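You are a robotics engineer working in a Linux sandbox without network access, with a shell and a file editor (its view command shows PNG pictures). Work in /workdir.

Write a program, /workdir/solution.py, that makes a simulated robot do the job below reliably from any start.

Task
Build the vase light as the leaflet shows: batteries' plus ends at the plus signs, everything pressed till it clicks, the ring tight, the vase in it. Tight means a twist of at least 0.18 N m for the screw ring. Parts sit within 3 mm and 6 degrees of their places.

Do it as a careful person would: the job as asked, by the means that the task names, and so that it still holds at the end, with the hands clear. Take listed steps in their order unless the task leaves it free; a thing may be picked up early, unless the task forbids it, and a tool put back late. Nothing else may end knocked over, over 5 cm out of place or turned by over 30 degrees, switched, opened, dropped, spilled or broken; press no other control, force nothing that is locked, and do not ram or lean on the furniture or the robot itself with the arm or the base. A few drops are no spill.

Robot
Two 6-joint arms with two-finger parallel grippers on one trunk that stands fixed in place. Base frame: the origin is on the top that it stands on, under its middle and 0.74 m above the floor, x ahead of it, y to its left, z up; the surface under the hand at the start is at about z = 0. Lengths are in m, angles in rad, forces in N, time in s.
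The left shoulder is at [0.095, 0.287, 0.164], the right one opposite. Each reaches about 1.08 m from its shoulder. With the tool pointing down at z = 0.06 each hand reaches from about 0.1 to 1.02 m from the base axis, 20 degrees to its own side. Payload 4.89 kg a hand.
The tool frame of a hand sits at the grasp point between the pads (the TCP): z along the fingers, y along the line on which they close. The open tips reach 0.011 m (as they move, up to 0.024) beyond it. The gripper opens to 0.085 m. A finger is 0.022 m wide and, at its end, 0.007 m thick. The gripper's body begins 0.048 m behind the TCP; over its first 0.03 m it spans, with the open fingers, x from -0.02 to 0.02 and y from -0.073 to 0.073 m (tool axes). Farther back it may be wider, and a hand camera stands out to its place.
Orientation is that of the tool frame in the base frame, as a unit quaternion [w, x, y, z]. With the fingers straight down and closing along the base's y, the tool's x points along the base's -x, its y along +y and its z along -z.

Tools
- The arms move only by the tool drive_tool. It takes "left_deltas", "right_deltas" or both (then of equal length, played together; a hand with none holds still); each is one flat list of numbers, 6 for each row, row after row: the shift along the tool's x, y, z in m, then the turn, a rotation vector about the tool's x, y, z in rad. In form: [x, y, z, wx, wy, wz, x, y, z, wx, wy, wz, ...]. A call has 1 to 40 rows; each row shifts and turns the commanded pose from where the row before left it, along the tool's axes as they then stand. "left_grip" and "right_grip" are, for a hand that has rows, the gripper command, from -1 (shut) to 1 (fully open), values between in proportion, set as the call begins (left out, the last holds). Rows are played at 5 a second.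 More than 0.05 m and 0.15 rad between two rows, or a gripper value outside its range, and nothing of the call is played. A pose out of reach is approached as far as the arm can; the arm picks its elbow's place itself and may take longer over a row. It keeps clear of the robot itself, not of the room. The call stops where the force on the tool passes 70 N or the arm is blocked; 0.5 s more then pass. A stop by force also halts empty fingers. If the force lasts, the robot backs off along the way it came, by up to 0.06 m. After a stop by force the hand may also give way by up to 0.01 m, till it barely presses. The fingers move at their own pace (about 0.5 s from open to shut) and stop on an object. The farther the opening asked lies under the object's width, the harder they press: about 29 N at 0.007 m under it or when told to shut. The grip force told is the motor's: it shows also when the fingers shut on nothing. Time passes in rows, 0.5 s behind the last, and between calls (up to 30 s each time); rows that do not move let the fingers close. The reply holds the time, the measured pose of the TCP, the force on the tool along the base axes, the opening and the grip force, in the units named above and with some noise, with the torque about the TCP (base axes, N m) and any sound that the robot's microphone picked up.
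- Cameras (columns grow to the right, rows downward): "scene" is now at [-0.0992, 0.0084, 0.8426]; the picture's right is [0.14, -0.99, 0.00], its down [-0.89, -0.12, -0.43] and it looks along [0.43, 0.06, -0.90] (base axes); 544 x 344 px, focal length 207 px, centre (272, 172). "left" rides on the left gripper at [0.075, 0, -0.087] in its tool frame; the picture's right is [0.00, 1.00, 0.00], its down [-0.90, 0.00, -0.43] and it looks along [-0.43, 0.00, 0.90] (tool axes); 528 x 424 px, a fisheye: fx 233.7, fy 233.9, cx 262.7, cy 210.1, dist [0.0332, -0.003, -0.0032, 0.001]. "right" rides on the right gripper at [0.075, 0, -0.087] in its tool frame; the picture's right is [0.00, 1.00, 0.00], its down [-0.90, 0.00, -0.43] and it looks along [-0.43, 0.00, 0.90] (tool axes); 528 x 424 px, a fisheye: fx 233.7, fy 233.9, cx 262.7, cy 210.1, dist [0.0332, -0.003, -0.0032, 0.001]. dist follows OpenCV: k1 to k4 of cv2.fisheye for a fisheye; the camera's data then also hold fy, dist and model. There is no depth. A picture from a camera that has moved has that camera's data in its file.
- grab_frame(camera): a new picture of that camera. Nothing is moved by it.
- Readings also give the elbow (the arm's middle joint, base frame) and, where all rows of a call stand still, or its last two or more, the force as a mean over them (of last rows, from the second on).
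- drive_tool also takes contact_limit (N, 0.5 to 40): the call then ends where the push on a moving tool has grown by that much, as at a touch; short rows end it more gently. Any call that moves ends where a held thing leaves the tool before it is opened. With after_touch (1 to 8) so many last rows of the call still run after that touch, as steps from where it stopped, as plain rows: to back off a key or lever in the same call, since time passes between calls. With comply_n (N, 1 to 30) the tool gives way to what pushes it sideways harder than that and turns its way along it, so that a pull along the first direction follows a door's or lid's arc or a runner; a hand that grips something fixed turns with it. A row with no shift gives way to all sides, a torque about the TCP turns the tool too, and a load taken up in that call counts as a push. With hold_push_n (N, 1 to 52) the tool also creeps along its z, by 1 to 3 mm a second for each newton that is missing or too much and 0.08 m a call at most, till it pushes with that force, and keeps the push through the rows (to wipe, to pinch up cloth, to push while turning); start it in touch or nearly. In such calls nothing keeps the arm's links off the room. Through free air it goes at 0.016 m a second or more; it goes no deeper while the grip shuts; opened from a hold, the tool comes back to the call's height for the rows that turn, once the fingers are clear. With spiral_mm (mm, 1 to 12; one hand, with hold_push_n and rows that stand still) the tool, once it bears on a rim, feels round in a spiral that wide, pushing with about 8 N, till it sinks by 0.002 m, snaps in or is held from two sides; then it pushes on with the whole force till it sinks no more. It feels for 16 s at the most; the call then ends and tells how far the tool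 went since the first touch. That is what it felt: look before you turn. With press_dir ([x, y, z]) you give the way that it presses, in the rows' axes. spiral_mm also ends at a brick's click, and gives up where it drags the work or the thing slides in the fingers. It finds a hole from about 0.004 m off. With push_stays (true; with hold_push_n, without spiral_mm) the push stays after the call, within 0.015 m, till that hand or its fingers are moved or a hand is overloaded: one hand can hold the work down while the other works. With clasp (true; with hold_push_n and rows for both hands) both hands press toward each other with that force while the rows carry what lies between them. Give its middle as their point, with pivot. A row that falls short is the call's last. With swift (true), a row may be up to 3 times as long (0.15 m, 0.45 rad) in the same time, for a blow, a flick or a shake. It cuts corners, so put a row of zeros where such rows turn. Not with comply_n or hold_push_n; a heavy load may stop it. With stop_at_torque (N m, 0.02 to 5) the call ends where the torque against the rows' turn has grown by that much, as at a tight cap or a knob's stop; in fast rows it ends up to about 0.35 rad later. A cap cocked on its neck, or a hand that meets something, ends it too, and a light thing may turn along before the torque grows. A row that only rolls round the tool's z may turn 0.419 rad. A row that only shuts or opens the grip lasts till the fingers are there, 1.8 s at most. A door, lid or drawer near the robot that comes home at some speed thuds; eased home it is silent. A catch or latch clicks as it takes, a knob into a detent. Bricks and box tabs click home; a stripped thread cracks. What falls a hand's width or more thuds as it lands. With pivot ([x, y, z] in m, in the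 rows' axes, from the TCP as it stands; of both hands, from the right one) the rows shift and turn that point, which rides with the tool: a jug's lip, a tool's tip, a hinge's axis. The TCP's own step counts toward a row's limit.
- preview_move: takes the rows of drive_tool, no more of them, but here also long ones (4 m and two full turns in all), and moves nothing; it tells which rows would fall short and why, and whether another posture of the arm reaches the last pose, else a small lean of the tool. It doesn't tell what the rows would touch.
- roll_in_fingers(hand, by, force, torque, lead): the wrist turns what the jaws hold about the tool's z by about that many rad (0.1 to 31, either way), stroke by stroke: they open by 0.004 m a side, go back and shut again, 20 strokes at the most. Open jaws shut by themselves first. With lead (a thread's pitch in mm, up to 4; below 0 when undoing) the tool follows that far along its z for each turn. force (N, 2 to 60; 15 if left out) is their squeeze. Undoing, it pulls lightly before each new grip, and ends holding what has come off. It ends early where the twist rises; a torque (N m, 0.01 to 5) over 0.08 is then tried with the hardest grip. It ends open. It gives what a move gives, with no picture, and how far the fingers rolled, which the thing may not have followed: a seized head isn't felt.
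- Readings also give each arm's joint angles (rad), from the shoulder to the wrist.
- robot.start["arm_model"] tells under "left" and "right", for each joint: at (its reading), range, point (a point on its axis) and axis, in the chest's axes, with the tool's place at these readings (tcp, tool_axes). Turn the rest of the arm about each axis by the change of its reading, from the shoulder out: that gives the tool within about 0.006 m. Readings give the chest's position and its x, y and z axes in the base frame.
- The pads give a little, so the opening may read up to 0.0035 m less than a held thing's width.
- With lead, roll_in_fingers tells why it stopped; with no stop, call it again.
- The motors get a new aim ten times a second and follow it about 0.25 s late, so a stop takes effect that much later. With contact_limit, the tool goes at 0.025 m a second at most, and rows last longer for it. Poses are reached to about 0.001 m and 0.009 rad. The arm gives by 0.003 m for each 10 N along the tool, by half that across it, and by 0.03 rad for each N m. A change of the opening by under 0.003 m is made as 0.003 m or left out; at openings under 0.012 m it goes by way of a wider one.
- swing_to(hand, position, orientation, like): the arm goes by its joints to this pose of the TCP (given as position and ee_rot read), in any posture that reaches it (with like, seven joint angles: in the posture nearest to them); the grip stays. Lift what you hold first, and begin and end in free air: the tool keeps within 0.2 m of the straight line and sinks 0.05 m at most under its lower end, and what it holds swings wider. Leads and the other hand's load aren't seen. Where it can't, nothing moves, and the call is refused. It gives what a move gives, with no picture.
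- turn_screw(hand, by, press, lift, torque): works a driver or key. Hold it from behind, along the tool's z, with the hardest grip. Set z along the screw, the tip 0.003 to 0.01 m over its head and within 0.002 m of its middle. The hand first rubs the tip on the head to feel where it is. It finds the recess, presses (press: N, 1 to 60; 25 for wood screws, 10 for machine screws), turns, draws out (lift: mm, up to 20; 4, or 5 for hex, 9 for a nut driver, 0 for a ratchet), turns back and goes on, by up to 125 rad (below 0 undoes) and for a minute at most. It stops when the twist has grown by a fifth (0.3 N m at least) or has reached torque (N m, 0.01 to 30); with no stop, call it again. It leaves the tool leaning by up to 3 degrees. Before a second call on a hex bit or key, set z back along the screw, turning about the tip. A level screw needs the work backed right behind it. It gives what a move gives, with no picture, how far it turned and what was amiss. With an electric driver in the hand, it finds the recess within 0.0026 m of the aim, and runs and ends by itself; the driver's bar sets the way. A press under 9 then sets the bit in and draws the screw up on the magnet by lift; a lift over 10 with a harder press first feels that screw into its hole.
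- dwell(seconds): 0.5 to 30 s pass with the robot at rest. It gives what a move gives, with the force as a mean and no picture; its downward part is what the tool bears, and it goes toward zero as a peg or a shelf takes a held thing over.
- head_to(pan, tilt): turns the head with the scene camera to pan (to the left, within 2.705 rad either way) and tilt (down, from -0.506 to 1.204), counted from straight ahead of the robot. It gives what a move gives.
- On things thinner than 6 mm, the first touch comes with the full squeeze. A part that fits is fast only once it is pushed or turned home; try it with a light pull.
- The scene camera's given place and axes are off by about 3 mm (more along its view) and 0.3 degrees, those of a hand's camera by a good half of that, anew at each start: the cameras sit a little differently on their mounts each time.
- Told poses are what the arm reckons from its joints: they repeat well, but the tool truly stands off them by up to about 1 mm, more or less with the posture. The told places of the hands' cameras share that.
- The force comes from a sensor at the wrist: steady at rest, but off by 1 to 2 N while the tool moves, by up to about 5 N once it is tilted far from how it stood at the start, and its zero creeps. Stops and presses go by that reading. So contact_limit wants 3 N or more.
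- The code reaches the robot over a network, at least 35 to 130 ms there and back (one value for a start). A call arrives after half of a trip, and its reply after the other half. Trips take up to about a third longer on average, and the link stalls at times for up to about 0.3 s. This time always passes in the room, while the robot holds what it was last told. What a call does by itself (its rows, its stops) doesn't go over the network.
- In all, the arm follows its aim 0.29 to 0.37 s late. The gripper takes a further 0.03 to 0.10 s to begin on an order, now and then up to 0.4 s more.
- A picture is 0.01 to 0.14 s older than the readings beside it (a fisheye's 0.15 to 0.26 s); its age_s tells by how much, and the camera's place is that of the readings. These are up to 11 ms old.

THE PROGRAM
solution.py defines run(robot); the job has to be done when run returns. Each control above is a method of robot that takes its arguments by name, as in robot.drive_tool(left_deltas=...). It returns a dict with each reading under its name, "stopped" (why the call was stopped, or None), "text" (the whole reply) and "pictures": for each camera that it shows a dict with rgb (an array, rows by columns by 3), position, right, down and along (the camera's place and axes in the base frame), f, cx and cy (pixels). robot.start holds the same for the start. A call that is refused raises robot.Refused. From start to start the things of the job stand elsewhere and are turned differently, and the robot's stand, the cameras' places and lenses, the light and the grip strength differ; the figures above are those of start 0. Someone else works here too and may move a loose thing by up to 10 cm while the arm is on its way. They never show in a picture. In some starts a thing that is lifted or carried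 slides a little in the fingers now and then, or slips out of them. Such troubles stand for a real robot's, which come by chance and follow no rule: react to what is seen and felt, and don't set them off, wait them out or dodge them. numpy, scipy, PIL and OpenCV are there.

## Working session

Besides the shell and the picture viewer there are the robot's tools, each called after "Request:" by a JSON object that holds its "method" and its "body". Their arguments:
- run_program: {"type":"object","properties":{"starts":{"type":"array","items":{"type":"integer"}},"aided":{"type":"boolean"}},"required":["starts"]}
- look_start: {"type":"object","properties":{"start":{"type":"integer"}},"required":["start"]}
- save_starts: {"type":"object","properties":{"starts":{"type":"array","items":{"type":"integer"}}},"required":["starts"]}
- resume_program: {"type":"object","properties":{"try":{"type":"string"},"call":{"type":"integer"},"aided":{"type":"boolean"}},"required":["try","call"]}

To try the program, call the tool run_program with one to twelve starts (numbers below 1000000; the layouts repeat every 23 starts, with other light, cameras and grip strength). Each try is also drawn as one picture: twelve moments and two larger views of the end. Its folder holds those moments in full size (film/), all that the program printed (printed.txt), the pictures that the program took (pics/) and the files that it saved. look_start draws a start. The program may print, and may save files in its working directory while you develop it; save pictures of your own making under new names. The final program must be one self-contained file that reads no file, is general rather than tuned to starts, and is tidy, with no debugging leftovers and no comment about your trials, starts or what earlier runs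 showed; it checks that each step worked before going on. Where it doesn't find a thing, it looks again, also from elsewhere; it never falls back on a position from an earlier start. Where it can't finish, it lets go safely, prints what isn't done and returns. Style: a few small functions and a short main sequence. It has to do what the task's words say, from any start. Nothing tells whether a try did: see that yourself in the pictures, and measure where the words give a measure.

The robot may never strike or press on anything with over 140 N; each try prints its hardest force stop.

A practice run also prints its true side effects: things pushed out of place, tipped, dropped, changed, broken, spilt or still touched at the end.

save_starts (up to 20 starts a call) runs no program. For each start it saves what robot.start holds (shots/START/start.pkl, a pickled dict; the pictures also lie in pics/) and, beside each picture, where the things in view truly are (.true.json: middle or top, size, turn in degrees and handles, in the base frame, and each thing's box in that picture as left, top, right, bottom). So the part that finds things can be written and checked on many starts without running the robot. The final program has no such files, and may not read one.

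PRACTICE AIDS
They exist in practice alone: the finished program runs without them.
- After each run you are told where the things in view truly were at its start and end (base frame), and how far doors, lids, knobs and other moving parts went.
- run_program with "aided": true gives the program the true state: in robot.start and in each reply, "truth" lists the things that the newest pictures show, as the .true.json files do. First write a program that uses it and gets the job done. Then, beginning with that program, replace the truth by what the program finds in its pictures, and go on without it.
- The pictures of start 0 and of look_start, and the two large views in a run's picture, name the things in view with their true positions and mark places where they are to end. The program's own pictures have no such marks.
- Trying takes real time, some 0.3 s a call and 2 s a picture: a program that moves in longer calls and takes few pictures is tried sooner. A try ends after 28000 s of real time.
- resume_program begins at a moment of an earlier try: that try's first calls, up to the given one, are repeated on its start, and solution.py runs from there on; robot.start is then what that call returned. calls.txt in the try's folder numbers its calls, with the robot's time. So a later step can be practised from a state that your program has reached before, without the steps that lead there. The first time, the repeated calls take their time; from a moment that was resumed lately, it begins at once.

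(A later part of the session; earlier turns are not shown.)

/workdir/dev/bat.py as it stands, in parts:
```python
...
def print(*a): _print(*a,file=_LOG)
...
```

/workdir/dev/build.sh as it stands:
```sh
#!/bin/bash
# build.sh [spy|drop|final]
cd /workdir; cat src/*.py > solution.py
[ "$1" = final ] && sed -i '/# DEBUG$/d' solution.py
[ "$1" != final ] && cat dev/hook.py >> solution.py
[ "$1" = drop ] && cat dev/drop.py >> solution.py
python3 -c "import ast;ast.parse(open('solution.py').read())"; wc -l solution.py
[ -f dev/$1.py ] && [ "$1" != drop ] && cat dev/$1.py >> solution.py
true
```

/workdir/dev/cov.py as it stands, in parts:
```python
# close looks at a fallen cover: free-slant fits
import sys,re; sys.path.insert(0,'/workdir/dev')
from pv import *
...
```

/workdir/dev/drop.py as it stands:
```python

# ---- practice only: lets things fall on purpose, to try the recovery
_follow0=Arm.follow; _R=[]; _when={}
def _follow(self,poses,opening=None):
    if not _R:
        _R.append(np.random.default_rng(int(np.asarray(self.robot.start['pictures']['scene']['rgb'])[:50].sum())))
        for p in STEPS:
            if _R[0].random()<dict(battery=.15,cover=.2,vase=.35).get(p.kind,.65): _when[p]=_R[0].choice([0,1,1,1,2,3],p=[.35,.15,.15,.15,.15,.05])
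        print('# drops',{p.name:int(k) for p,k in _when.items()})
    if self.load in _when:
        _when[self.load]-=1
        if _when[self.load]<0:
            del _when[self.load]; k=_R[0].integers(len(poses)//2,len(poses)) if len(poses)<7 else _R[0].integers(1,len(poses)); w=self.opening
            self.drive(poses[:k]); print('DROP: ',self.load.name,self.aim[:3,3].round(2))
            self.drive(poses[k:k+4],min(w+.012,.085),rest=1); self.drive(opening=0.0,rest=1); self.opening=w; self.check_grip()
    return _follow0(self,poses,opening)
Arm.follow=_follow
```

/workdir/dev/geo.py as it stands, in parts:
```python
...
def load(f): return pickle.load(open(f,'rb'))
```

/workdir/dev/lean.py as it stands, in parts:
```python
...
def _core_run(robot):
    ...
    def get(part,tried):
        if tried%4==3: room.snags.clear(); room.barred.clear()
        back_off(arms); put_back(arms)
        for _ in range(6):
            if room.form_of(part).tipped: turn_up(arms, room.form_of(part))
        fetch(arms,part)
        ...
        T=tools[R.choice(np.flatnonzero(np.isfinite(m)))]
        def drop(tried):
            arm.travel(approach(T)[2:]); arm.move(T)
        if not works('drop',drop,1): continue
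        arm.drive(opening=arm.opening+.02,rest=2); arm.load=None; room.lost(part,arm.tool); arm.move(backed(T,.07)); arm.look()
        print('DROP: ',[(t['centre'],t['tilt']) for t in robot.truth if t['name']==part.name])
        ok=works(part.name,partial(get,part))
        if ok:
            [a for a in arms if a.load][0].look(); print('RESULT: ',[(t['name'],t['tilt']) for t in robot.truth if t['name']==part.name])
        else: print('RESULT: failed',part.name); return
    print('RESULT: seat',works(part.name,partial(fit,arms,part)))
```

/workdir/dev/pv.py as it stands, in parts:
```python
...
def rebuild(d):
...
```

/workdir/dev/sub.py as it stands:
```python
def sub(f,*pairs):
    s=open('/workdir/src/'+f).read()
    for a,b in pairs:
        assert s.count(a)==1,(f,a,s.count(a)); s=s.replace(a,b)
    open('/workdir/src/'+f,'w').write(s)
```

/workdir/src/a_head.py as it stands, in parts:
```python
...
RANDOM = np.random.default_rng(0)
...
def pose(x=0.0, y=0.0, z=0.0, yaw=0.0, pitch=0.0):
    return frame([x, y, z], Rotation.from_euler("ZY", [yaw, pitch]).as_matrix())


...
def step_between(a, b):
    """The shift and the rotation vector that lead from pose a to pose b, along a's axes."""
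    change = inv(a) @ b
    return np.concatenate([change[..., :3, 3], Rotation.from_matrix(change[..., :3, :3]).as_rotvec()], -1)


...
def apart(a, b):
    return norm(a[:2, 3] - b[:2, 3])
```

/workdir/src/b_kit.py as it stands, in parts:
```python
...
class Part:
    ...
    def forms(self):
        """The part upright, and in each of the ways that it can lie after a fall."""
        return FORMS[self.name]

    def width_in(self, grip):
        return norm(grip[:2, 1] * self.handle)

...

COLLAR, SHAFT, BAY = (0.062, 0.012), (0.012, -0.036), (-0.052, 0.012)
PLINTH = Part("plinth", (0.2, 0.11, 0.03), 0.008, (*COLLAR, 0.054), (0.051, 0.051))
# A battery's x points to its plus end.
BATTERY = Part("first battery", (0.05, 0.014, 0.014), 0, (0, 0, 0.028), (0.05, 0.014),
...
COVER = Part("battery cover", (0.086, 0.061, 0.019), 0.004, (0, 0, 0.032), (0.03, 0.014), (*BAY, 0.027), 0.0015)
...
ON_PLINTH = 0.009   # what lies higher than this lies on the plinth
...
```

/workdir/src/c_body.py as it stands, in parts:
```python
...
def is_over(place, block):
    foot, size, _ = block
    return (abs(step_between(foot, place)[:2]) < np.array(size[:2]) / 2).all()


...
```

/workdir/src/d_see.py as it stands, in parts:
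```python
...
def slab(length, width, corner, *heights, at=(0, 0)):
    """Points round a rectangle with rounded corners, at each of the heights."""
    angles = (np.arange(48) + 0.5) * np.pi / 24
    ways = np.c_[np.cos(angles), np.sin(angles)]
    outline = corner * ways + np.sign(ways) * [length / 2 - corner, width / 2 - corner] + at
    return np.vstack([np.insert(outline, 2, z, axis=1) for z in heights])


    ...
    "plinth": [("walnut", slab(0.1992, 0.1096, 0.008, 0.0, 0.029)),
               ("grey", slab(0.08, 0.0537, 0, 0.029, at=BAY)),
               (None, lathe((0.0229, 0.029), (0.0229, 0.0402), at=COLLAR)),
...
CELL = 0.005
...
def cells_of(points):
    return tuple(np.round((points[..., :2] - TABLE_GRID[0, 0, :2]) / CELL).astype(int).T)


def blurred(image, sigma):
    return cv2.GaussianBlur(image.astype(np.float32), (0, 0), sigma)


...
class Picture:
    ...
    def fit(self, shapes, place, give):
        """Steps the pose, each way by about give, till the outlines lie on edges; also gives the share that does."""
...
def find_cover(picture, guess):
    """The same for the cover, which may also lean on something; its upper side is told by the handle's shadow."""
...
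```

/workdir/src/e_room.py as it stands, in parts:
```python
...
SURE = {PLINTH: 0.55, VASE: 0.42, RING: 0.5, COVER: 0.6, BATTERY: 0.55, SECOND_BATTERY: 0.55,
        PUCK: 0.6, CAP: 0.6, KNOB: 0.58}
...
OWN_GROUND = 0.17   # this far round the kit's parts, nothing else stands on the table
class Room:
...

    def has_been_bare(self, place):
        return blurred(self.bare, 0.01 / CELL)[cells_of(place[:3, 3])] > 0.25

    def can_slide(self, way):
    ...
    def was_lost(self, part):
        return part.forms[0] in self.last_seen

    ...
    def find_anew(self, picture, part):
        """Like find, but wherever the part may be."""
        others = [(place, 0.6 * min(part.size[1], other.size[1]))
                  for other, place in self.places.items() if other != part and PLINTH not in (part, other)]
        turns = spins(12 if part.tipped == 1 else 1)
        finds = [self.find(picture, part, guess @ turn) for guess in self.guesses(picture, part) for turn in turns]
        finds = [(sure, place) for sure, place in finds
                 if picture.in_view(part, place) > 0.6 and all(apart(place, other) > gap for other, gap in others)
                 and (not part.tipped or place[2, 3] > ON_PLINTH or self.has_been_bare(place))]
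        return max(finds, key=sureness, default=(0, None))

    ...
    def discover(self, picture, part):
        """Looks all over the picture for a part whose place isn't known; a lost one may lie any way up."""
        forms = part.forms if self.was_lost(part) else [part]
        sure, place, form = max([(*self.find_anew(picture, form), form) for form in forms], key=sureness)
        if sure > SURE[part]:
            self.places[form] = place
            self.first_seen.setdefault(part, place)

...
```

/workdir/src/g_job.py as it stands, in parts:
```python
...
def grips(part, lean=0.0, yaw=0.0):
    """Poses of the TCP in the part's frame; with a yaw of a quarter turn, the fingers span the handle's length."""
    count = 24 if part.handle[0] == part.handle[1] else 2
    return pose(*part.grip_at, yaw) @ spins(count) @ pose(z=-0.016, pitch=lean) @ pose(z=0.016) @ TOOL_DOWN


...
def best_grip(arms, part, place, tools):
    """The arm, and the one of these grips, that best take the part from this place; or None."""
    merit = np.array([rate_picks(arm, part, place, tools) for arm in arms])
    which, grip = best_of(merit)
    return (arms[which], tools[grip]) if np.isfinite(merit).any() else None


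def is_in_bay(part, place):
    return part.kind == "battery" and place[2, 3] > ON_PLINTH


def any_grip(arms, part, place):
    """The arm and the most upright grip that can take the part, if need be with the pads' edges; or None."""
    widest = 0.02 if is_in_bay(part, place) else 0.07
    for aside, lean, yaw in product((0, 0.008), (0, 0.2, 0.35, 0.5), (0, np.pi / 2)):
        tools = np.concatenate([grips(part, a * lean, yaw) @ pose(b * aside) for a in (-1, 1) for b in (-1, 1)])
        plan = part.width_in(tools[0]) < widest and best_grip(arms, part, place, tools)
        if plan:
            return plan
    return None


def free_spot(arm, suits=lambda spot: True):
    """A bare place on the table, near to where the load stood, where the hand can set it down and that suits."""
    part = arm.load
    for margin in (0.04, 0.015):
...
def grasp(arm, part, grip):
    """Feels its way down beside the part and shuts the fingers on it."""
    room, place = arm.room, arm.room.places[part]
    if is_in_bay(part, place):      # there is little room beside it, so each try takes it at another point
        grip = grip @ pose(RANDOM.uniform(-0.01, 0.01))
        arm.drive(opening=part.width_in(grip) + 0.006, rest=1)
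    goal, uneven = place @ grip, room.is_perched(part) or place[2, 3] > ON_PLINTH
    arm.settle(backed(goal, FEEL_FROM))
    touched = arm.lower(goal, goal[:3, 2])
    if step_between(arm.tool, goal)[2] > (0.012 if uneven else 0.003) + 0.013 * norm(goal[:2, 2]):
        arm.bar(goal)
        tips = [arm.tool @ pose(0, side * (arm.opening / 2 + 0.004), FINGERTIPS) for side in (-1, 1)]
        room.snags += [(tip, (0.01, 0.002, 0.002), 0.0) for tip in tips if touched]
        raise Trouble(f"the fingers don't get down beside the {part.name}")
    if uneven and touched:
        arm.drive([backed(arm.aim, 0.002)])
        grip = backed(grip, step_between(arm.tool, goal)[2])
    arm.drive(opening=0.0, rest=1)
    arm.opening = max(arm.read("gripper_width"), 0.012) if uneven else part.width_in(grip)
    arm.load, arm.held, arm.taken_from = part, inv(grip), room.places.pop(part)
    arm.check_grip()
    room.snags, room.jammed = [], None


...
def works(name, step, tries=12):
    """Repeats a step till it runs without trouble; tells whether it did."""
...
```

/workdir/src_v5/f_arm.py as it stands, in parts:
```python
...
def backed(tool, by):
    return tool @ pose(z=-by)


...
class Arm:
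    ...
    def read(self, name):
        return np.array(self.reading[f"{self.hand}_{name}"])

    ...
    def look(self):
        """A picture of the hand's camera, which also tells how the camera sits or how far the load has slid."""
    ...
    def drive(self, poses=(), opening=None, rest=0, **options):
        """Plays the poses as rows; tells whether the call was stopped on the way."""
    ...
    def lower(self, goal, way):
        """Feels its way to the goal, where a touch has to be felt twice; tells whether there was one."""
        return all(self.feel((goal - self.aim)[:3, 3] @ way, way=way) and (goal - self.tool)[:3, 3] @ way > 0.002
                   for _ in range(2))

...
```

View /tmp/a.png

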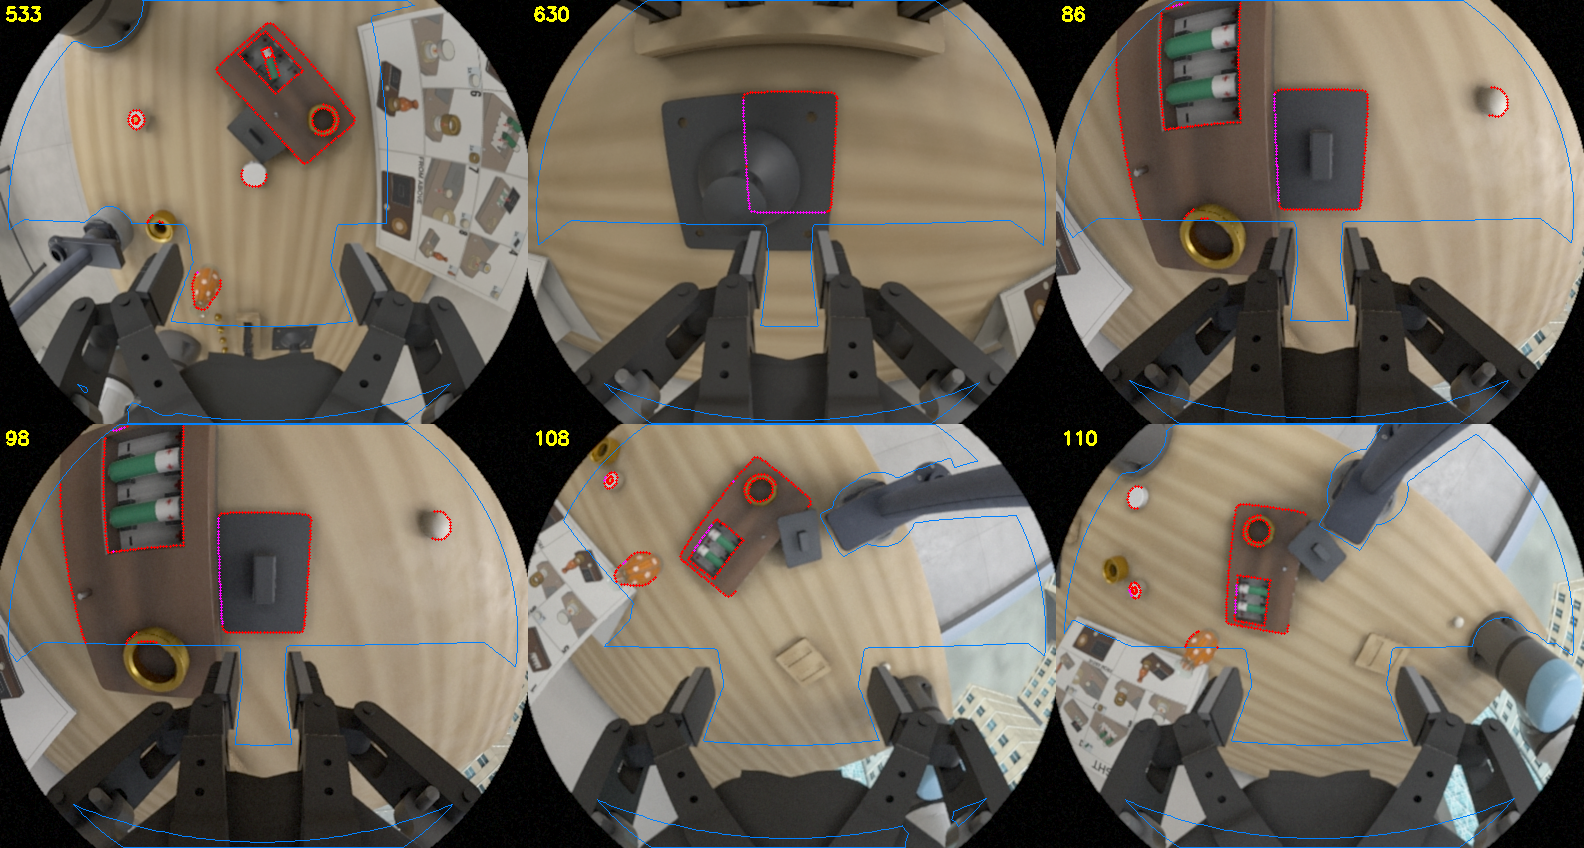

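```bash
cd /workdir/dev; export OMP_NUM_THREADS=1 OPENBLAS_NUM_THREADS=1; cat > /tmp/e1.py <<'EOF'
import sys; sys.path.insert(0,'/workdir/dev')
from sub import sub
sub('e_room.py',
('''    def has_been_bare(self, place):
        return blurred(self.bare, 0.01 / CELL)[cells_of(place[:3, 3])] > 0.25
''','''    def may_have_landed(self, part, place):
        """Whether a lost part may lie here: where the table was bare or, if it stands upright, among the kit."""
        among_kit = not part.tipped and any(apart(place, other) < OWN_GROUND for other in self.first_seen.values())
        return among_kit or place[2, 3] > ON_PLINTH or blurred(self.bare, 0.01 / CELL)[cells_of(place[:3, 3])] > 0.25
'''),
('''                 and (not part.tipped or place[2, 3] > ON_PLINTH or self.has_been_bare(place))]''',
 '''                 and (part.forms[0] not in self.first_seen or self.may_have_landed(part, place))]'''),
('''        if sure > SURE[part]:
            self.places[form] = place
''','''        if part == COVER and self.was_lost(part) and 0.2 < sure < SURE[part]:
            sure, place, form = find_cover(picture, place)
        if sure > SURE[part]:
            self.places[form] = place
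'''))
sub('g_job.py',
('''def is_in_bay(part, place):
    return part.kind == "battery" and place[2, 3] > ON_PLINTH


def any_grip(arms, part, place):
    """The arm and the most upright grip that can take the part, if need be with the pads' edges; or None."""
    widest = 0.02 if is_in_bay(part, place) else 0.07
    for aside, lean, yaw in product((0, 0.008), (0, 0.2, 0.35, 0.5), (0, np.pi / 2)):
        tools = np.concatenate([grips(part, a * lean, yaw) @ pose(b * aside) for a in (-1, 1) for b in (-1, 1)])
        plan = part.width_in(tools[0]) < widest and best_grip(arms, part, place, tools)
''','''def is_in_bay(part, place):
    return part.kind == "battery" and place[2, 3] > ON_PLINTH


def bay_yaw(room, place):
    """The yaw of a grip in the bay: mostly from end to end, if the battery lies so that the fingers fit."""
    bay = room.places[PLINTH] @ pose(*BAY), BAY_SIZE, 0.0
    fits = all(is_over(place @ pose(x, y), bay) for x in (-0.035, 0.035) for y in (-0.011, 0.011))
    return np.pi / 2 * (fits and RANDOM.random() < 0.7)


def any_grip(arms, part, place):
    """The arm and the most upright grip that can take the part, if need be with the pads' edges; or None."""
    yaws = [bay_yaw(arms[0].room, place)] if is_in_bay(part, place) else [0, np.pi / 2]
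    for aside, lean, yaw in product((0, 0.008), (0, 0.2, 0.35, 0.5), yaws):
        tools = np.concatenate([grips(part, a * lean, yaw) @ pose(b * aside) for a in (-1, 1) for b in (-1, 1)])
        plan = part.width_in(tools[0]) < 0.07 and best_grip(arms, part, place, tools)
'''),
('''        grip = grip @ pose(RANDOM.uniform(-0.01, 0.01))
''','''        grip = grip @ pose(RANDOM.uniform(-0.2, 0.2) * norm(grip[:2, 0] * part.handle))
'''),
('''    touched = arm.lower(goal, goal[:3, 2])
    if step_between(arm.tool, goal)[2] > (0.012''','''    touched = arm.lower(backed(goal, -0.012 * uneven), goal[:3, 2])
    if step_between(arm.tool, goal)[2] > (0.012'''),
('''        arm.drive([backed(arm.aim, 0.002)])
        grip = backed(grip, step_between(arm.tool, goal)[2])
''','''        arm.drive([backed(arm.aim, 0.04 * arm.opening)])    # the fingers reach farther as they shut
        grip = backed(grip, max(step_between(arm.tool, goal)[2], 0))
'''))
sub('b_kit.py',
('''COLLAR, SHAFT, BAY = (0.062, 0.012), (0.012, -0.036), (-0.052, 0.012)
''','''COLLAR, SHAFT, BAY = (0.062, 0.012), (0.012, -0.036), (-0.052, 0.012)
BAY_SIZE = (0.08, 0.0537, 0.018)
'''))
sub('d_see.py',('slab(0.08, 0.0537, 0, 0.029, at=BAY)','slab(*BAY_SIZE[:2], 0, 0.029, at=BAY)'))
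EOF
python3 /tmp/e1.py; cat > /tmp/t.py <<'EOF'
import sys; sys.path.insert(0,'/workdir/dev')
from pv import *
for n in (533,535,537,539,541,543,545,547,549,551):
    try: d=load(f'/workdir/runs/049_start327/p{n:03d}.pkl')
    except: continue
    room,arm=rebuild(d); P=arm.look(); room.bare[:]=True
    r=max([(*room.find_anew(P, f), f) for f in COVER.forms], key=sureness)
    room.discover(P,COVER); print(n,round(r[0],2),r[1] is not None and r[1][:3,3].round(3),[(p.tipped,v[:3,3].round(3),round(np.degrees(np.arccos(v[2,2])))) for p,v in room.places.items() if p.kind=="cover"], r[1] is not None and round(find_cover(P,r[1])[0],2))
EOF
python3 /tmp/t.py; grep -n "has_been_bare" ../src/*.py *.py | head; cat bat.py
```

```text
533 0.43 [0.31 0.17 0.  ] [(0, array([0.31, 0.17, 0.01]), 14)] 0.72
535 0.42 [0.31 0.17 0.  ] [(0, array([0.31, 0.18, 0.01]), 31)] 0.93
537 0.55 [0.31 0.18 0.  ] [(0, array([0.31, 0.18, 0.01]), 8)] 0.85
539 0.35 [0.3  0.17 0.  ] [(0, array([0.31, 0.18, 0.03]), 19)] 0.65
541 0.46 [0.31 0.17 0.  ] [(0, array([0.31, 0.17, 0.  ]), 23)] 0.86

# ---- practice only: drops batteries over the holder and over the bay
def print(*a): _print(*a,file=_LOG)
def _core_run(robot):
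    room = Room(robot)
    room.arms = arms = [Arm(robot, hand, room) for hand in SIDE]
    arms[0].other, arms[1].other = arms[1], arms[0]
    works("survey", room.survey)
    R=np.random.default_rng(int(np.asarray(robot.start['pictures']['scene']['rgb'])[:50].sum()))
    used=[0]; out=[]
    def holder(): return [a for a in arms if a.load][0]
    def get(part,tried):
        used[0]=tried
        if tried%4==3: room.snags.clear(); room.barred.clear()
        back_off(arms); put_back(arms); room.search(arms,PLINTH); room.search(arms,part)
        if not room.is_in_seat(part): fetch(arms,part)
    def fall(arm,part,poses):
        k=R.integers(1,len(poses)); w=arm.opening
        arm.drive(poses[:k]); z=arm.aim[2,3]; arm.drive(poses[k:k+4],w+.008,rest=1); arm.drive(poses[k+4:],0.0,rest=1)
        arm.load=None; room.lost(part,arm.tool); print('DROP: ',part.name,round(z,3),robot.n)
        ok=works(part.name,partial(get,part)); print('RESULT: ',ok,used[0],robot.n); out.append(str(used[0]) if ok else 'FAIL'); return ok
    def body():
        for part in STEPS[:2]:
            if not works('get',partial(get,part)): return
            arm=holder(); T=arm.taken_from@inv(arm.held)
            if works('go',lambda t:(arm.travel(approach(T)),arm.move(backed(T,.02))),1) and not fall(arm,part,line(arm.aim,backed(T,HOVER),.02)): return
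            out.append('|')
            for k in range(4):
                if not any(a.load for a in arms): works('get',partial(get,part))
                if not any(a.load for a in arms): out.append('seat'); break
                arm=holder(); T=part.on(room.places[PLINTH])@inv(arm.held)
                if not works('go',lambda t:arm.travel(approach(T)),1): continue
                if not fall(arm,part,line(arm.aim,backed(T,.03)@pose(R.normal(0,.015)),.02)): return
            def fit_(t): used[0]=t; fit(arms,part,t)
            print('FIT: ',robot.n); ok=works(part.name,fit_); out.append('fit'+(str(used[0]) if ok else 'FAIL'))
            if not ok: return
        room.look_at(arms,room.places[PLINTH])
    body(); _print(*out)
```

```bash
cd /workdir; export OMP_NUM_THREADS=1 OPENBLAS_NUM_THREADS=1; python3 - <<'EOF'
s=open('dev/lean.py').read()
s=s.replace("def _core_run(robot):","def print(*a):\n    _print(*a,file=_LOG)\n    if str(a[0]).startswith(('RESULT','DROP')): _print(*a)\ndef _core_run(robot):")
s=s.replace("    for k in range(4):\n","    for k in range(4):\n        if not any(a.load for a in arms) and not works(part.name,partial(get,part)): print('RESULT: failed after slip'); return\n")
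s=s.replace("    def get(part,tried):\n","    used=[0]\n    def get(part,tried):\n        used[0]=tried\n").replace("print('RESULT: ',[(t['name'],t['tilt']) for t in robot.truth if t['name']==part.name])","print('RESULT: ',used[0],robot.n)")
open('dev/lean.py','w').write(s)
EOF
grep -n '.\{121,\}' src/*.py | grep -v DEBUG; bash dev/build.sh bat
```

```text
1726 solution.py
```

Request:
{"method": "run_program", "body": {"starts": [324,326,327,330,332,333,336,337], "aided": true}}

```text
start 324: the program ran to its end; ended at 297 s after 179 calls; force stops 0; side effects: none; picture: runs/050_start324/film.png
truly, at the start (base frame, m): walnut plinth middle [0.179, -0.071, 0.021], turned -161.0 degrees; diffuser cap middle [0.162, -0.364, 0.008], turned 15.0 degrees; orange bud vase middle [0.355, -0.116, 0.058], turned -180.0 degrees; battery middle [0.214, 0.216, 0.015], turned -82.0 degrees; battery middle [0.22, 0.172, 0.015], turned -82.0 degrees; battery cover middle [0.326, 0.136, 0.01], turned 167.0 degrees; lamp puck middle [0.33, -0.3, 0.012], turned -126.0 degrees; screw ring middle [0.314, -0.369, 0.016], turned -177.0 degrees; leaflet middle [0.559, -0.285, 0.133], turned -78.0 degrees
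truly, at the end (base frame, m): walnut plinth middle [0.18, -0.071, 0.021], turned -162.0 degrees; diffuser cap middle [0.162, -0.364, 0.008], turned 15.0 degrees; orange bud vase middle [0.355, -0.116, 0.058], turned -180.0 degrees; battery middle [0.218, -0.071, 0.019], turned -163.0 degrees; battery middle [0.248, -0.061, 0.019], turned -162.0 degrees; battery cover middle [0.326, 0.136, 0.01], turned 167.0 degrees; lamp puck middle [0.33, -0.3, 0.012], turned -126.0 degrees; screw ring middle [0.314, -0.369, 0.016], turned -177.0 degrees; dimmer knob middle [0.078, 0.289, 0.009], turned 45.0 degrees; cell holder middle [0.217, 0.195, 0.006], turned -82.0 degrees
0 | 0 seat fit1 0 | 0 seat fit0

start 326: the program ran to its end; ended at 518 s after 314 calls; force stops 0; side effects: none; picture: runs/050_start326/film.png
truly, at the start (base frame, m): walnut plinth middle [0.248, -0.095, 0.021], turned -21.0 degrees; diffuser cap middle [0.414, -0.172, 0.008], turned 26.0 degrees; orange bud vase middle [0.393, -0.352, 0.058], turned 9.0 degrees; battery middle [0.217, 0.249, 0.015], turned -97.0 degrees; battery middle [0.212, 0.205, 0.015], turned -97.0 degrees; battery cover middle [0.2, 0.428, 0.01], turned -87.0 degrees; lamp puck middle [0.211, 0.053, 0.012], turned -147.0 degrees; screw ring middle [0.05, -0.129, 0.016], turned -169.0 degrees; dimmer knob middle [0.325, 0.402, 0.009], turned -62.0 degrees; leaflet middle [0.634, -0.122, 0.133], turned -99.0 degrees
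truly, at the end (base frame, m): walnut plinth middle [0.247, -0.095, 0.021], turned -21.0 degrees; diffuser cap middle [0.414, -0.172, 0.008], turned 26.0 degrees; orange bud vase middle [0.393, -0.352, 0.058], turned 9.0 degrees; battery middle [0.188, -0.06, 0.019], turned -20.0 degrees; battery middle [0.218, -0.071, 0.019], turned -21.0 degrees; battery cover middle [0.2, 0.428, 0.01], turned -87.0 degrees; lamp puck middle [0.211, 0.053, 0.012], turned -147.0 degrees; screw ring middle [0.05, -0.129, 0.016], turned -169.0 degrees; dimmer knob middle [0.325, 0.402, 0.009], turned -62.0 degrees; cell holder middle [0.215, 0.228, 0.006], turned -97.0 degrees; leaflet middle [0.634, -0.122, 0.133], turned -99.0 degrees
0 | 0 seat fit0 0 | 0 0 0 0 fit0

start 327: the program ran to its end; ended at 732 s after 453 calls; force stops 0; side effects: none; picture: runs/050_start327/film.png
truly, at the start (base frame, m): walnut plinth middle [0.325, 0.311, 0.021], turned -51.0 degrees; diffuser cap middle [0.316, 0.124, 0.008], turned 101.0 degrees; orange bud vase middle [0.207, -0.108, 0.058], turned 54.0 degrees; battery middle [0.429, 0.559, 0.015], turned -110.0 degrees; battery middle [0.414, 0.517, 0.015], turned -110.0 degrees; battery cover middle [0.242, 0.606, 0.01], turned -4.0 degrees; lamp puck middle [0.114, 0.215, 0.012], turned 172.0 degrees; screw ring middle [0.128, 0.014, 0.016], turned -178.0 degrees; dimmer knob middle [0.277, 0.493, 0.009], turned -161.0 degrees; cell holder middle [0.422, 0.539, 0.006], turned -110.0 degrees; leaflet middle [0.612, 0.182, 0.133], turned -77.0 degrees; corner post middle [0.285, -0.265, 0.054], turned -90.0 degrees
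truly, at the end (base frame, m): walnut plinth middle [0.325, 0.311, 0.021], turned -51.0 degrees; diffuser cap middle [0.316, 0.124, 0.008], turned 101.0 degrees; orange bud vase middle [0.207, -0.108, 0.058], turned 54.0 degrees; battery middle [0.312, 0.347, 0.019], turned -51.0 degrees; battery middle [0.292, 0.372, 0.019], turned -51.0 degrees; battery cover middle [0.242, 0.606, 0.01], turned -4.0 degrees; lamp puck middle [0.114, 0.215, 0.012], turned 172.0 degrees; screw ring middle [0.128, 0.014, 0.016], turned -178.0 degrees; dimmer knob middle [0.277, 0.493, 0.009], turned -161.0 degrees; leaflet middle [0.612, 0.182, 0.133], turned -77.0 degrees; cell holder middle [0.422, 0.539, 0.006], turned -110.0 degrees
0 | 0 1 0 seat fit1 0 | 0 0 0 0 fit1

start 330: the program ran to its end; ended at 414 s after 243 calls; force stops 0; side effects: none; picture: runs/050_start330/film.png
truly, at the start (base frame, m): walnut plinth middle [0.192, -0.048, 0.021], turned 95.0 degrees; diffuser cap middle [0.298, -0.245, 0.008], turned -106.0 degrees; orange bud vase middle [0.3, -0.402, 0.058], turned -179.0 degrees; battery middle [0.336, 0.256, 0.015], turned -93.0 degrees; battery middle [0.334, 0.212, 0.015], turned -93.0 degrees; battery cover middle [0.221, 0.172, 0.01], turned -110.0 degrees; lamp puck middle [0.126, -0.232, 0.012], turned -93.0 degrees; screw ring middle [0.05, -0.172, 0.016], turned -112.0 degrees; dimmer knob middle [0.265, 0.34, 0.009], turned 165.0 degrees; leaflet middle [0.624, -0.115, 0.133], turned -98.0 degrees; cell holder middle [0.335, 0.235, 0.006], turned -93.0 degrees; corner post middle [0.285, -0.615, 0.054], turned -90.0 degrees
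truly, at the end (base frame, m): walnut plinth middle [0.192, -0.048, 0.021], turned 95.0 degrees; diffuser cap middle [0.298, -0.245, 0.008], turned -106.0 degrees; orange bud vase middle [0.3, -0.402, 0.058], turned -179.0 degrees; battery middle [0.183, -0.085, 0.019], turned -85.0 degrees; battery middle [0.186, -0.117, 0.019], turned 94.0 degrees; battery cover middle [0.221, 0.172, 0.01], turned -110.0 degrees; lamp puck middle [0.126, -0.232, 0.012], turned -93.0 degrees; screw ring middle [0.05, -0.172, 0.016], turned -112.0 degrees; dimmer knob middle [0.265, 0.34, 0.009], turned 165.0 degrees; cell holder middle [0.335, 0.235, 0.005], turned -93.0 degrees; leaflet middle [0.624, -0.115, 0.133], turned -98.0 degrees
2 | 0 0 seat fit0 0 | 0 0 seat fit0

start 332: the program ran to its end; ended at 405 s after 256 calls; force stops 0; side effects: none; picture: runs/050_start332/film.png
truly, at the start (base frame, m): walnut plinth middle [0.397, 0.303, 0.021], turned 16.0 degrees; diffuser cap middle [0.194, 0.365, 0.008], turned -25.0 degrees; orange bud vase middle [0.282, 0.136, 0.058], turned -24.0 degrees; battery middle [0.618, 0.395, 0.015], turned -144.0 degrees; battery middle [0.582, 0.37, 0.015], turned -144.0 degrees; battery cover middle [0.612, 0.56, 0.01], turned 152.0 degrees; lamp puck middle [0.032, 0.125, 0.012], turned 8.0 degrees; screw ring middle [0.089, 0.273, 0.016], turned -88.0 degrees; dimmer knob middle [0.301, 0.503, 0.009], turned -23.0 degrees; leaflet middle [0.525, -0.01, 0.133], turned -132.0 degrees; cell holder middle [0.601, 0.383, 0.006], turned -144.0 degrees
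truly, at the end (base frame, m): walnut plinth middle [0.398, 0.303, 0.021], turned 16.0 degrees; diffuser cap middle [0.194, 0.365, 0.008], turned -25.0 degrees; orange bud vase middle [0.282, 0.136, 0.058], turned -24.0 degrees; battery middle [0.329, 0.296, 0.019], turned 16.0 degrees; battery middle [0.36, 0.305, 0.019], turned -164.0 degrees; battery cover middle [0.612, 0.56, 0.01], turned 152.0 degrees; lamp puck middle [0.032, 0.125, 0.012], turned 8.0 degrees; screw ring middle [0.089, 0.273, 0.016], turned -88.0 degrees; dimmer knob middle [0.301, 0.503, 0.009], turned -23.0 degrees; leaflet middle [0.525, -0.01, 0.133], turned -132.0 degrees; cell holder middle [0.601, 0.383, 0.006], turned -144.0 degrees; corner post middle [-0.057, -0.106, 0.054], turned -135.0 degrees
0 | 0 0 seat fit0 0 | 0 0 seat fit1

start 333: the program ran to its end; ended at 543 s after 299 calls; force stops 0; side effects: none; picture: runs/050_start333/film.png
truly, at the start (base frame, m): walnut plinth middle [0.183, -0.095, 0.021], turned 29.0 degrees; diffuser cap middle [0.353, -0.071, 0.008], turned 121.0 degrees; orange bud vase middle [0.356, -0.31, 0.058], turned 142.0 degrees; battery middle [0.357, 0.225, 0.015], turned -86.0 degrees; battery middle [0.36, 0.181, 0.015], turned -86.0 degrees; battery cover middle [0.196, 0.269, 0.01], turned -11.0 degrees; lamp puck middle [0.413, -0.187, 0.012], turned -125.0 degrees; screw ring middle [0.245, -0.477, 0.016], turned -128.0 degrees; dimmer knob middle [0.461, 0.063, 0.009], turned -80.0 degrees; leaflet middle [0.605, -0.226, 0.133], turned -91.0 degrees; cell holder middle [0.358, 0.204, 0.006], turned -86.0 degrees
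truly, at the end (base frame, m): walnut plinth middle [0.183, -0.095, 0.021], turned 29.0 degrees; diffuser cap middle [0.353, -0.071, 0.008], turned 121.0 degrees; orange bud vase middle [0.356, -0.31, 0.058], turned 142.0 degrees; battery middle [0.114, -0.099, 0.032], turned 23.0 degrees; battery middle [0.36, 0.181, 0.015], turned -86.0 degrees; battery cover middle [0.196, 0.269, 0.01], turned -11.0 degrees; lamp puck middle [0.413, -0.187, 0.012], turned -125.0 degrees; screw ring middle [0.245, -0.477, 0.016], turned -128.0 degrees; dimmer knob middle [0.461, 0.063, 0.009], turned -80.0 degrees; cell holder middle [0.358, 0.204, 0.006], turned -86.0 degrees; corner post middle [0.285, -0.665, 0.054], turned -90.0 degrees; dome nut middle [0.208, -0.66, 0.009], turned -90.0 degrees; corner post middle [0.285, -0.715, 0.054], turned -90.0 degrees; dome nut middle [0.208, -0.715, 0.009], turned -90.0 degrees; corner post middle [0.285, -0.765, 0.054], turned -90.0 degrees; dome nut middle [0.208, -0.77, 0.009], turned -90.0 degrees
0 | FAIL

start 336: the program crashed; ended at 498 s after 277 calls; force stops 0; side effects: none; picture: runs/050_start336/film.png
truly, at the start (base frame, m): walnut plinth middle [0.347, 0.206, 0.021], turned -135.0 degrees; diffuser cap middle [0.203, 0.133, 0.008], turned -125.0 degrees; orange bud vase middle [0.071, 0.115, 0.058], turned 80.0 degrees; battery middle [0.668, 0.399, 0.015], turned -100.0 degrees; battery middle [0.66, 0.356, 0.015], turned -100.0 degrees; battery cover middle [0.257, 0.394, 0.01], turned 81.0 degrees; lamp puck middle [0.122, 0.02, 0.012], turned -137.0 degrees; screw ring middle [0.186, 0.31, 0.016], turned 128.0 degrees; dimmer knob middle [0.53, 0.596, 0.009], turned -16.0 degrees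; leaflet middle [0.483, 0.002, 0.133], turned -140.0 degrees; cell holder middle [0.664, 0.379, 0.006], turned -100.0 degrees
truly, at the end (base frame, m): walnut plinth middle [0.348, 0.207, 0.021], turned -135.0 degrees; diffuser cap middle [0.203, 0.133, 0.008], turned -125.0 degrees; orange bud vase middle [0.061, 0.191, 0.058], turned 5.0 degrees; battery middle [0.668, 0.399, 0.015], turned -100.0 degrees; battery middle [0.404, 0.247, 0.019], turned 45.0 degrees; battery cover middle [0.257, 0.394, 0.01], turned 81.0 degrees; lamp puck middle [0.122, 0.02, 0.012], turned -137.0 degrees; dimmer knob middle [0.53, 0.596, 0.009], turned -16.0 degrees; cell holder middle [0.664, 0.379, 0.006], turned -100.0 degrees; leaflet middle [0.483, 0.002, 0.133], turned -140.0 degrees
Traceback (most recent call last):
  File "solution.py", line 1722, in run
    t=_time.process_time(); _core_run(_Spy(robot)); print('cpu',round(_time.process_time()-t,1))
                            ~~~~~~~~~^^^^^^^^^^^^^
  File "solution.py", line 1764, in _core_run
    body(); _print(*out)
    ~~~~^^
  File "solution.py", line 1752, in body
    if works('go',lambda t:(arm.travel(approach(T)),arm.move(backed(T,.02))),1) and not fall(arm,part,line(arm.aim,backed(T,HOVER),.02)): return
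                                                                                        ~~~~^^^^^^^^^^^^^^^^^^^^^^^^^^^^^^^^^^^^^^^^^^^^
  File "solution.py", line 1745, in fall
    arm.drive(poses[:k]); z=arm.aim[2,3]; arm.drive(poses[k:k+4],w+.008,rest=1); arm.drive(poses[k+4:],0.0,rest=1)
                                          ~~~~~~~~~^^^^^^^^^^^^^^^^^^^^^^^^^^^^
  File "solution.py", line 999, in drive
    self.reading = self.robot.drive_tool(**options)
                   ~~~~~~~~~~~~~~~~~~~~~^^^^^^^^^^^
  File "solution.py", line 1700, in call
    r=getattr(s._r,name)(**kw); s.n+=1
Refused: row 1 steps farther than a row can; nothing moved

start 337: the program ran to its end; ended at 356 s after 216 calls; force stops 0; side effects: none; picture: runs/050_start337/film.png
truly, at the start (base frame, m): walnut plinth middle [0.342, 0.338, 0.021], turned 148.0 degrees; diffuser cap middle [0.056, 0.103, 0.008], turned -130.0 degrees; orange bud vase middle [0.338, 0.107, 0.058], turned -160.0 degrees; battery middle [0.493, 0.432, 0.015], turned -96.0 degrees; battery middle [0.488, 0.388, 0.015], turned -96.0 degrees; battery cover middle [0.584, 0.51, 0.01], turned 57.0 degrees; lamp puck middle [0.252, 0.046, 0.012], turned 179.0 degrees; screw ring middle [0.171, 0.299, 0.016], turned 102.0 degrees; dimmer knob middle [0.437, 0.691, 0.009], turned 164.0 degrees; leaflet middle [0.482, 0.012, 0.133], turned -139.0 degrees; cell holder middle [0.491, 0.411, 0.006], turned -96.0 degrees
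truly, at the end (base frame, m): walnut plinth middle [0.343, 0.339, 0.021], turned 149.0 degrees; diffuser cap middle [0.056, 0.103, 0.008], turned -130.0 degrees; orange bud vase middle [0.338, 0.107, 0.058], turned -160.0 degrees; battery middle [0.395, 0.293, 0.019], turned 148.0 degrees; battery middle [0.367, 0.31, 0.019], turned 149.0 degrees; battery cover middle [0.584, 0.51, 0.01], turned 57.0 degrees; lamp puck middle [0.252, 0.046, 0.012], turned 179.0 degrees; screw ring middle [0.171, 0.299, 0.016], turned 102.0 degrees; dimmer knob middle [0.437, 0.691, 0.009], turned 164.0 degrees; leaflet middle [0.482, 0.012, 0.133], turned -139.0 degrees; cell holder middle [0.491, 0.411, 0.006], turned -96.0 degrees
0 | 0 0 seat fit1 0 | 0 seat fit0
```

```bash
cd /workdir; ls; wc -l src/*.py; ls runs | tail -20; cat dev/build.sh
```

```text
dev
log.txt
pics
runs
shots
solution.py
src
src_v1
src_v2
src_v3
src_v4
src_v5
start0
tab.py
   76 src/a_head.py
   82 src/b_kit.py
  101 src/c_body.py
  395 src/d_see.py
  250 src/e_room.py
  266 src/f_arm.py
  481 src/g_job.py
 1651 total
048_start332
048_start333
048_start334
048_start335
049_start324
049_start326
049_start327
049_start330
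049_start332
049_start333
049_start336
049_start337
050_start324
050_start326
050_start327
050_start330
050_start332
050_start333
050_start336
050_start337
#!/bin/bash
# build.sh [spy|drop|final]
cd /workdir; cat src/*.py > solution.py
[ "$1" = final ] && sed -i '/# DEBUG$/d' solution.py
[ "$1" != final ] && cat dev/hook.py >> solution.py
[ "$1" = drop ] && cat dev/drop.py >> solution.py
python3 -c "import ast;ast.parse(open('solution.py').read())"; wc -l solution.py
[ -f dev/$1.py ] && [ "$1" != drop ] && cat dev/$1.py >> solution.py
true
```

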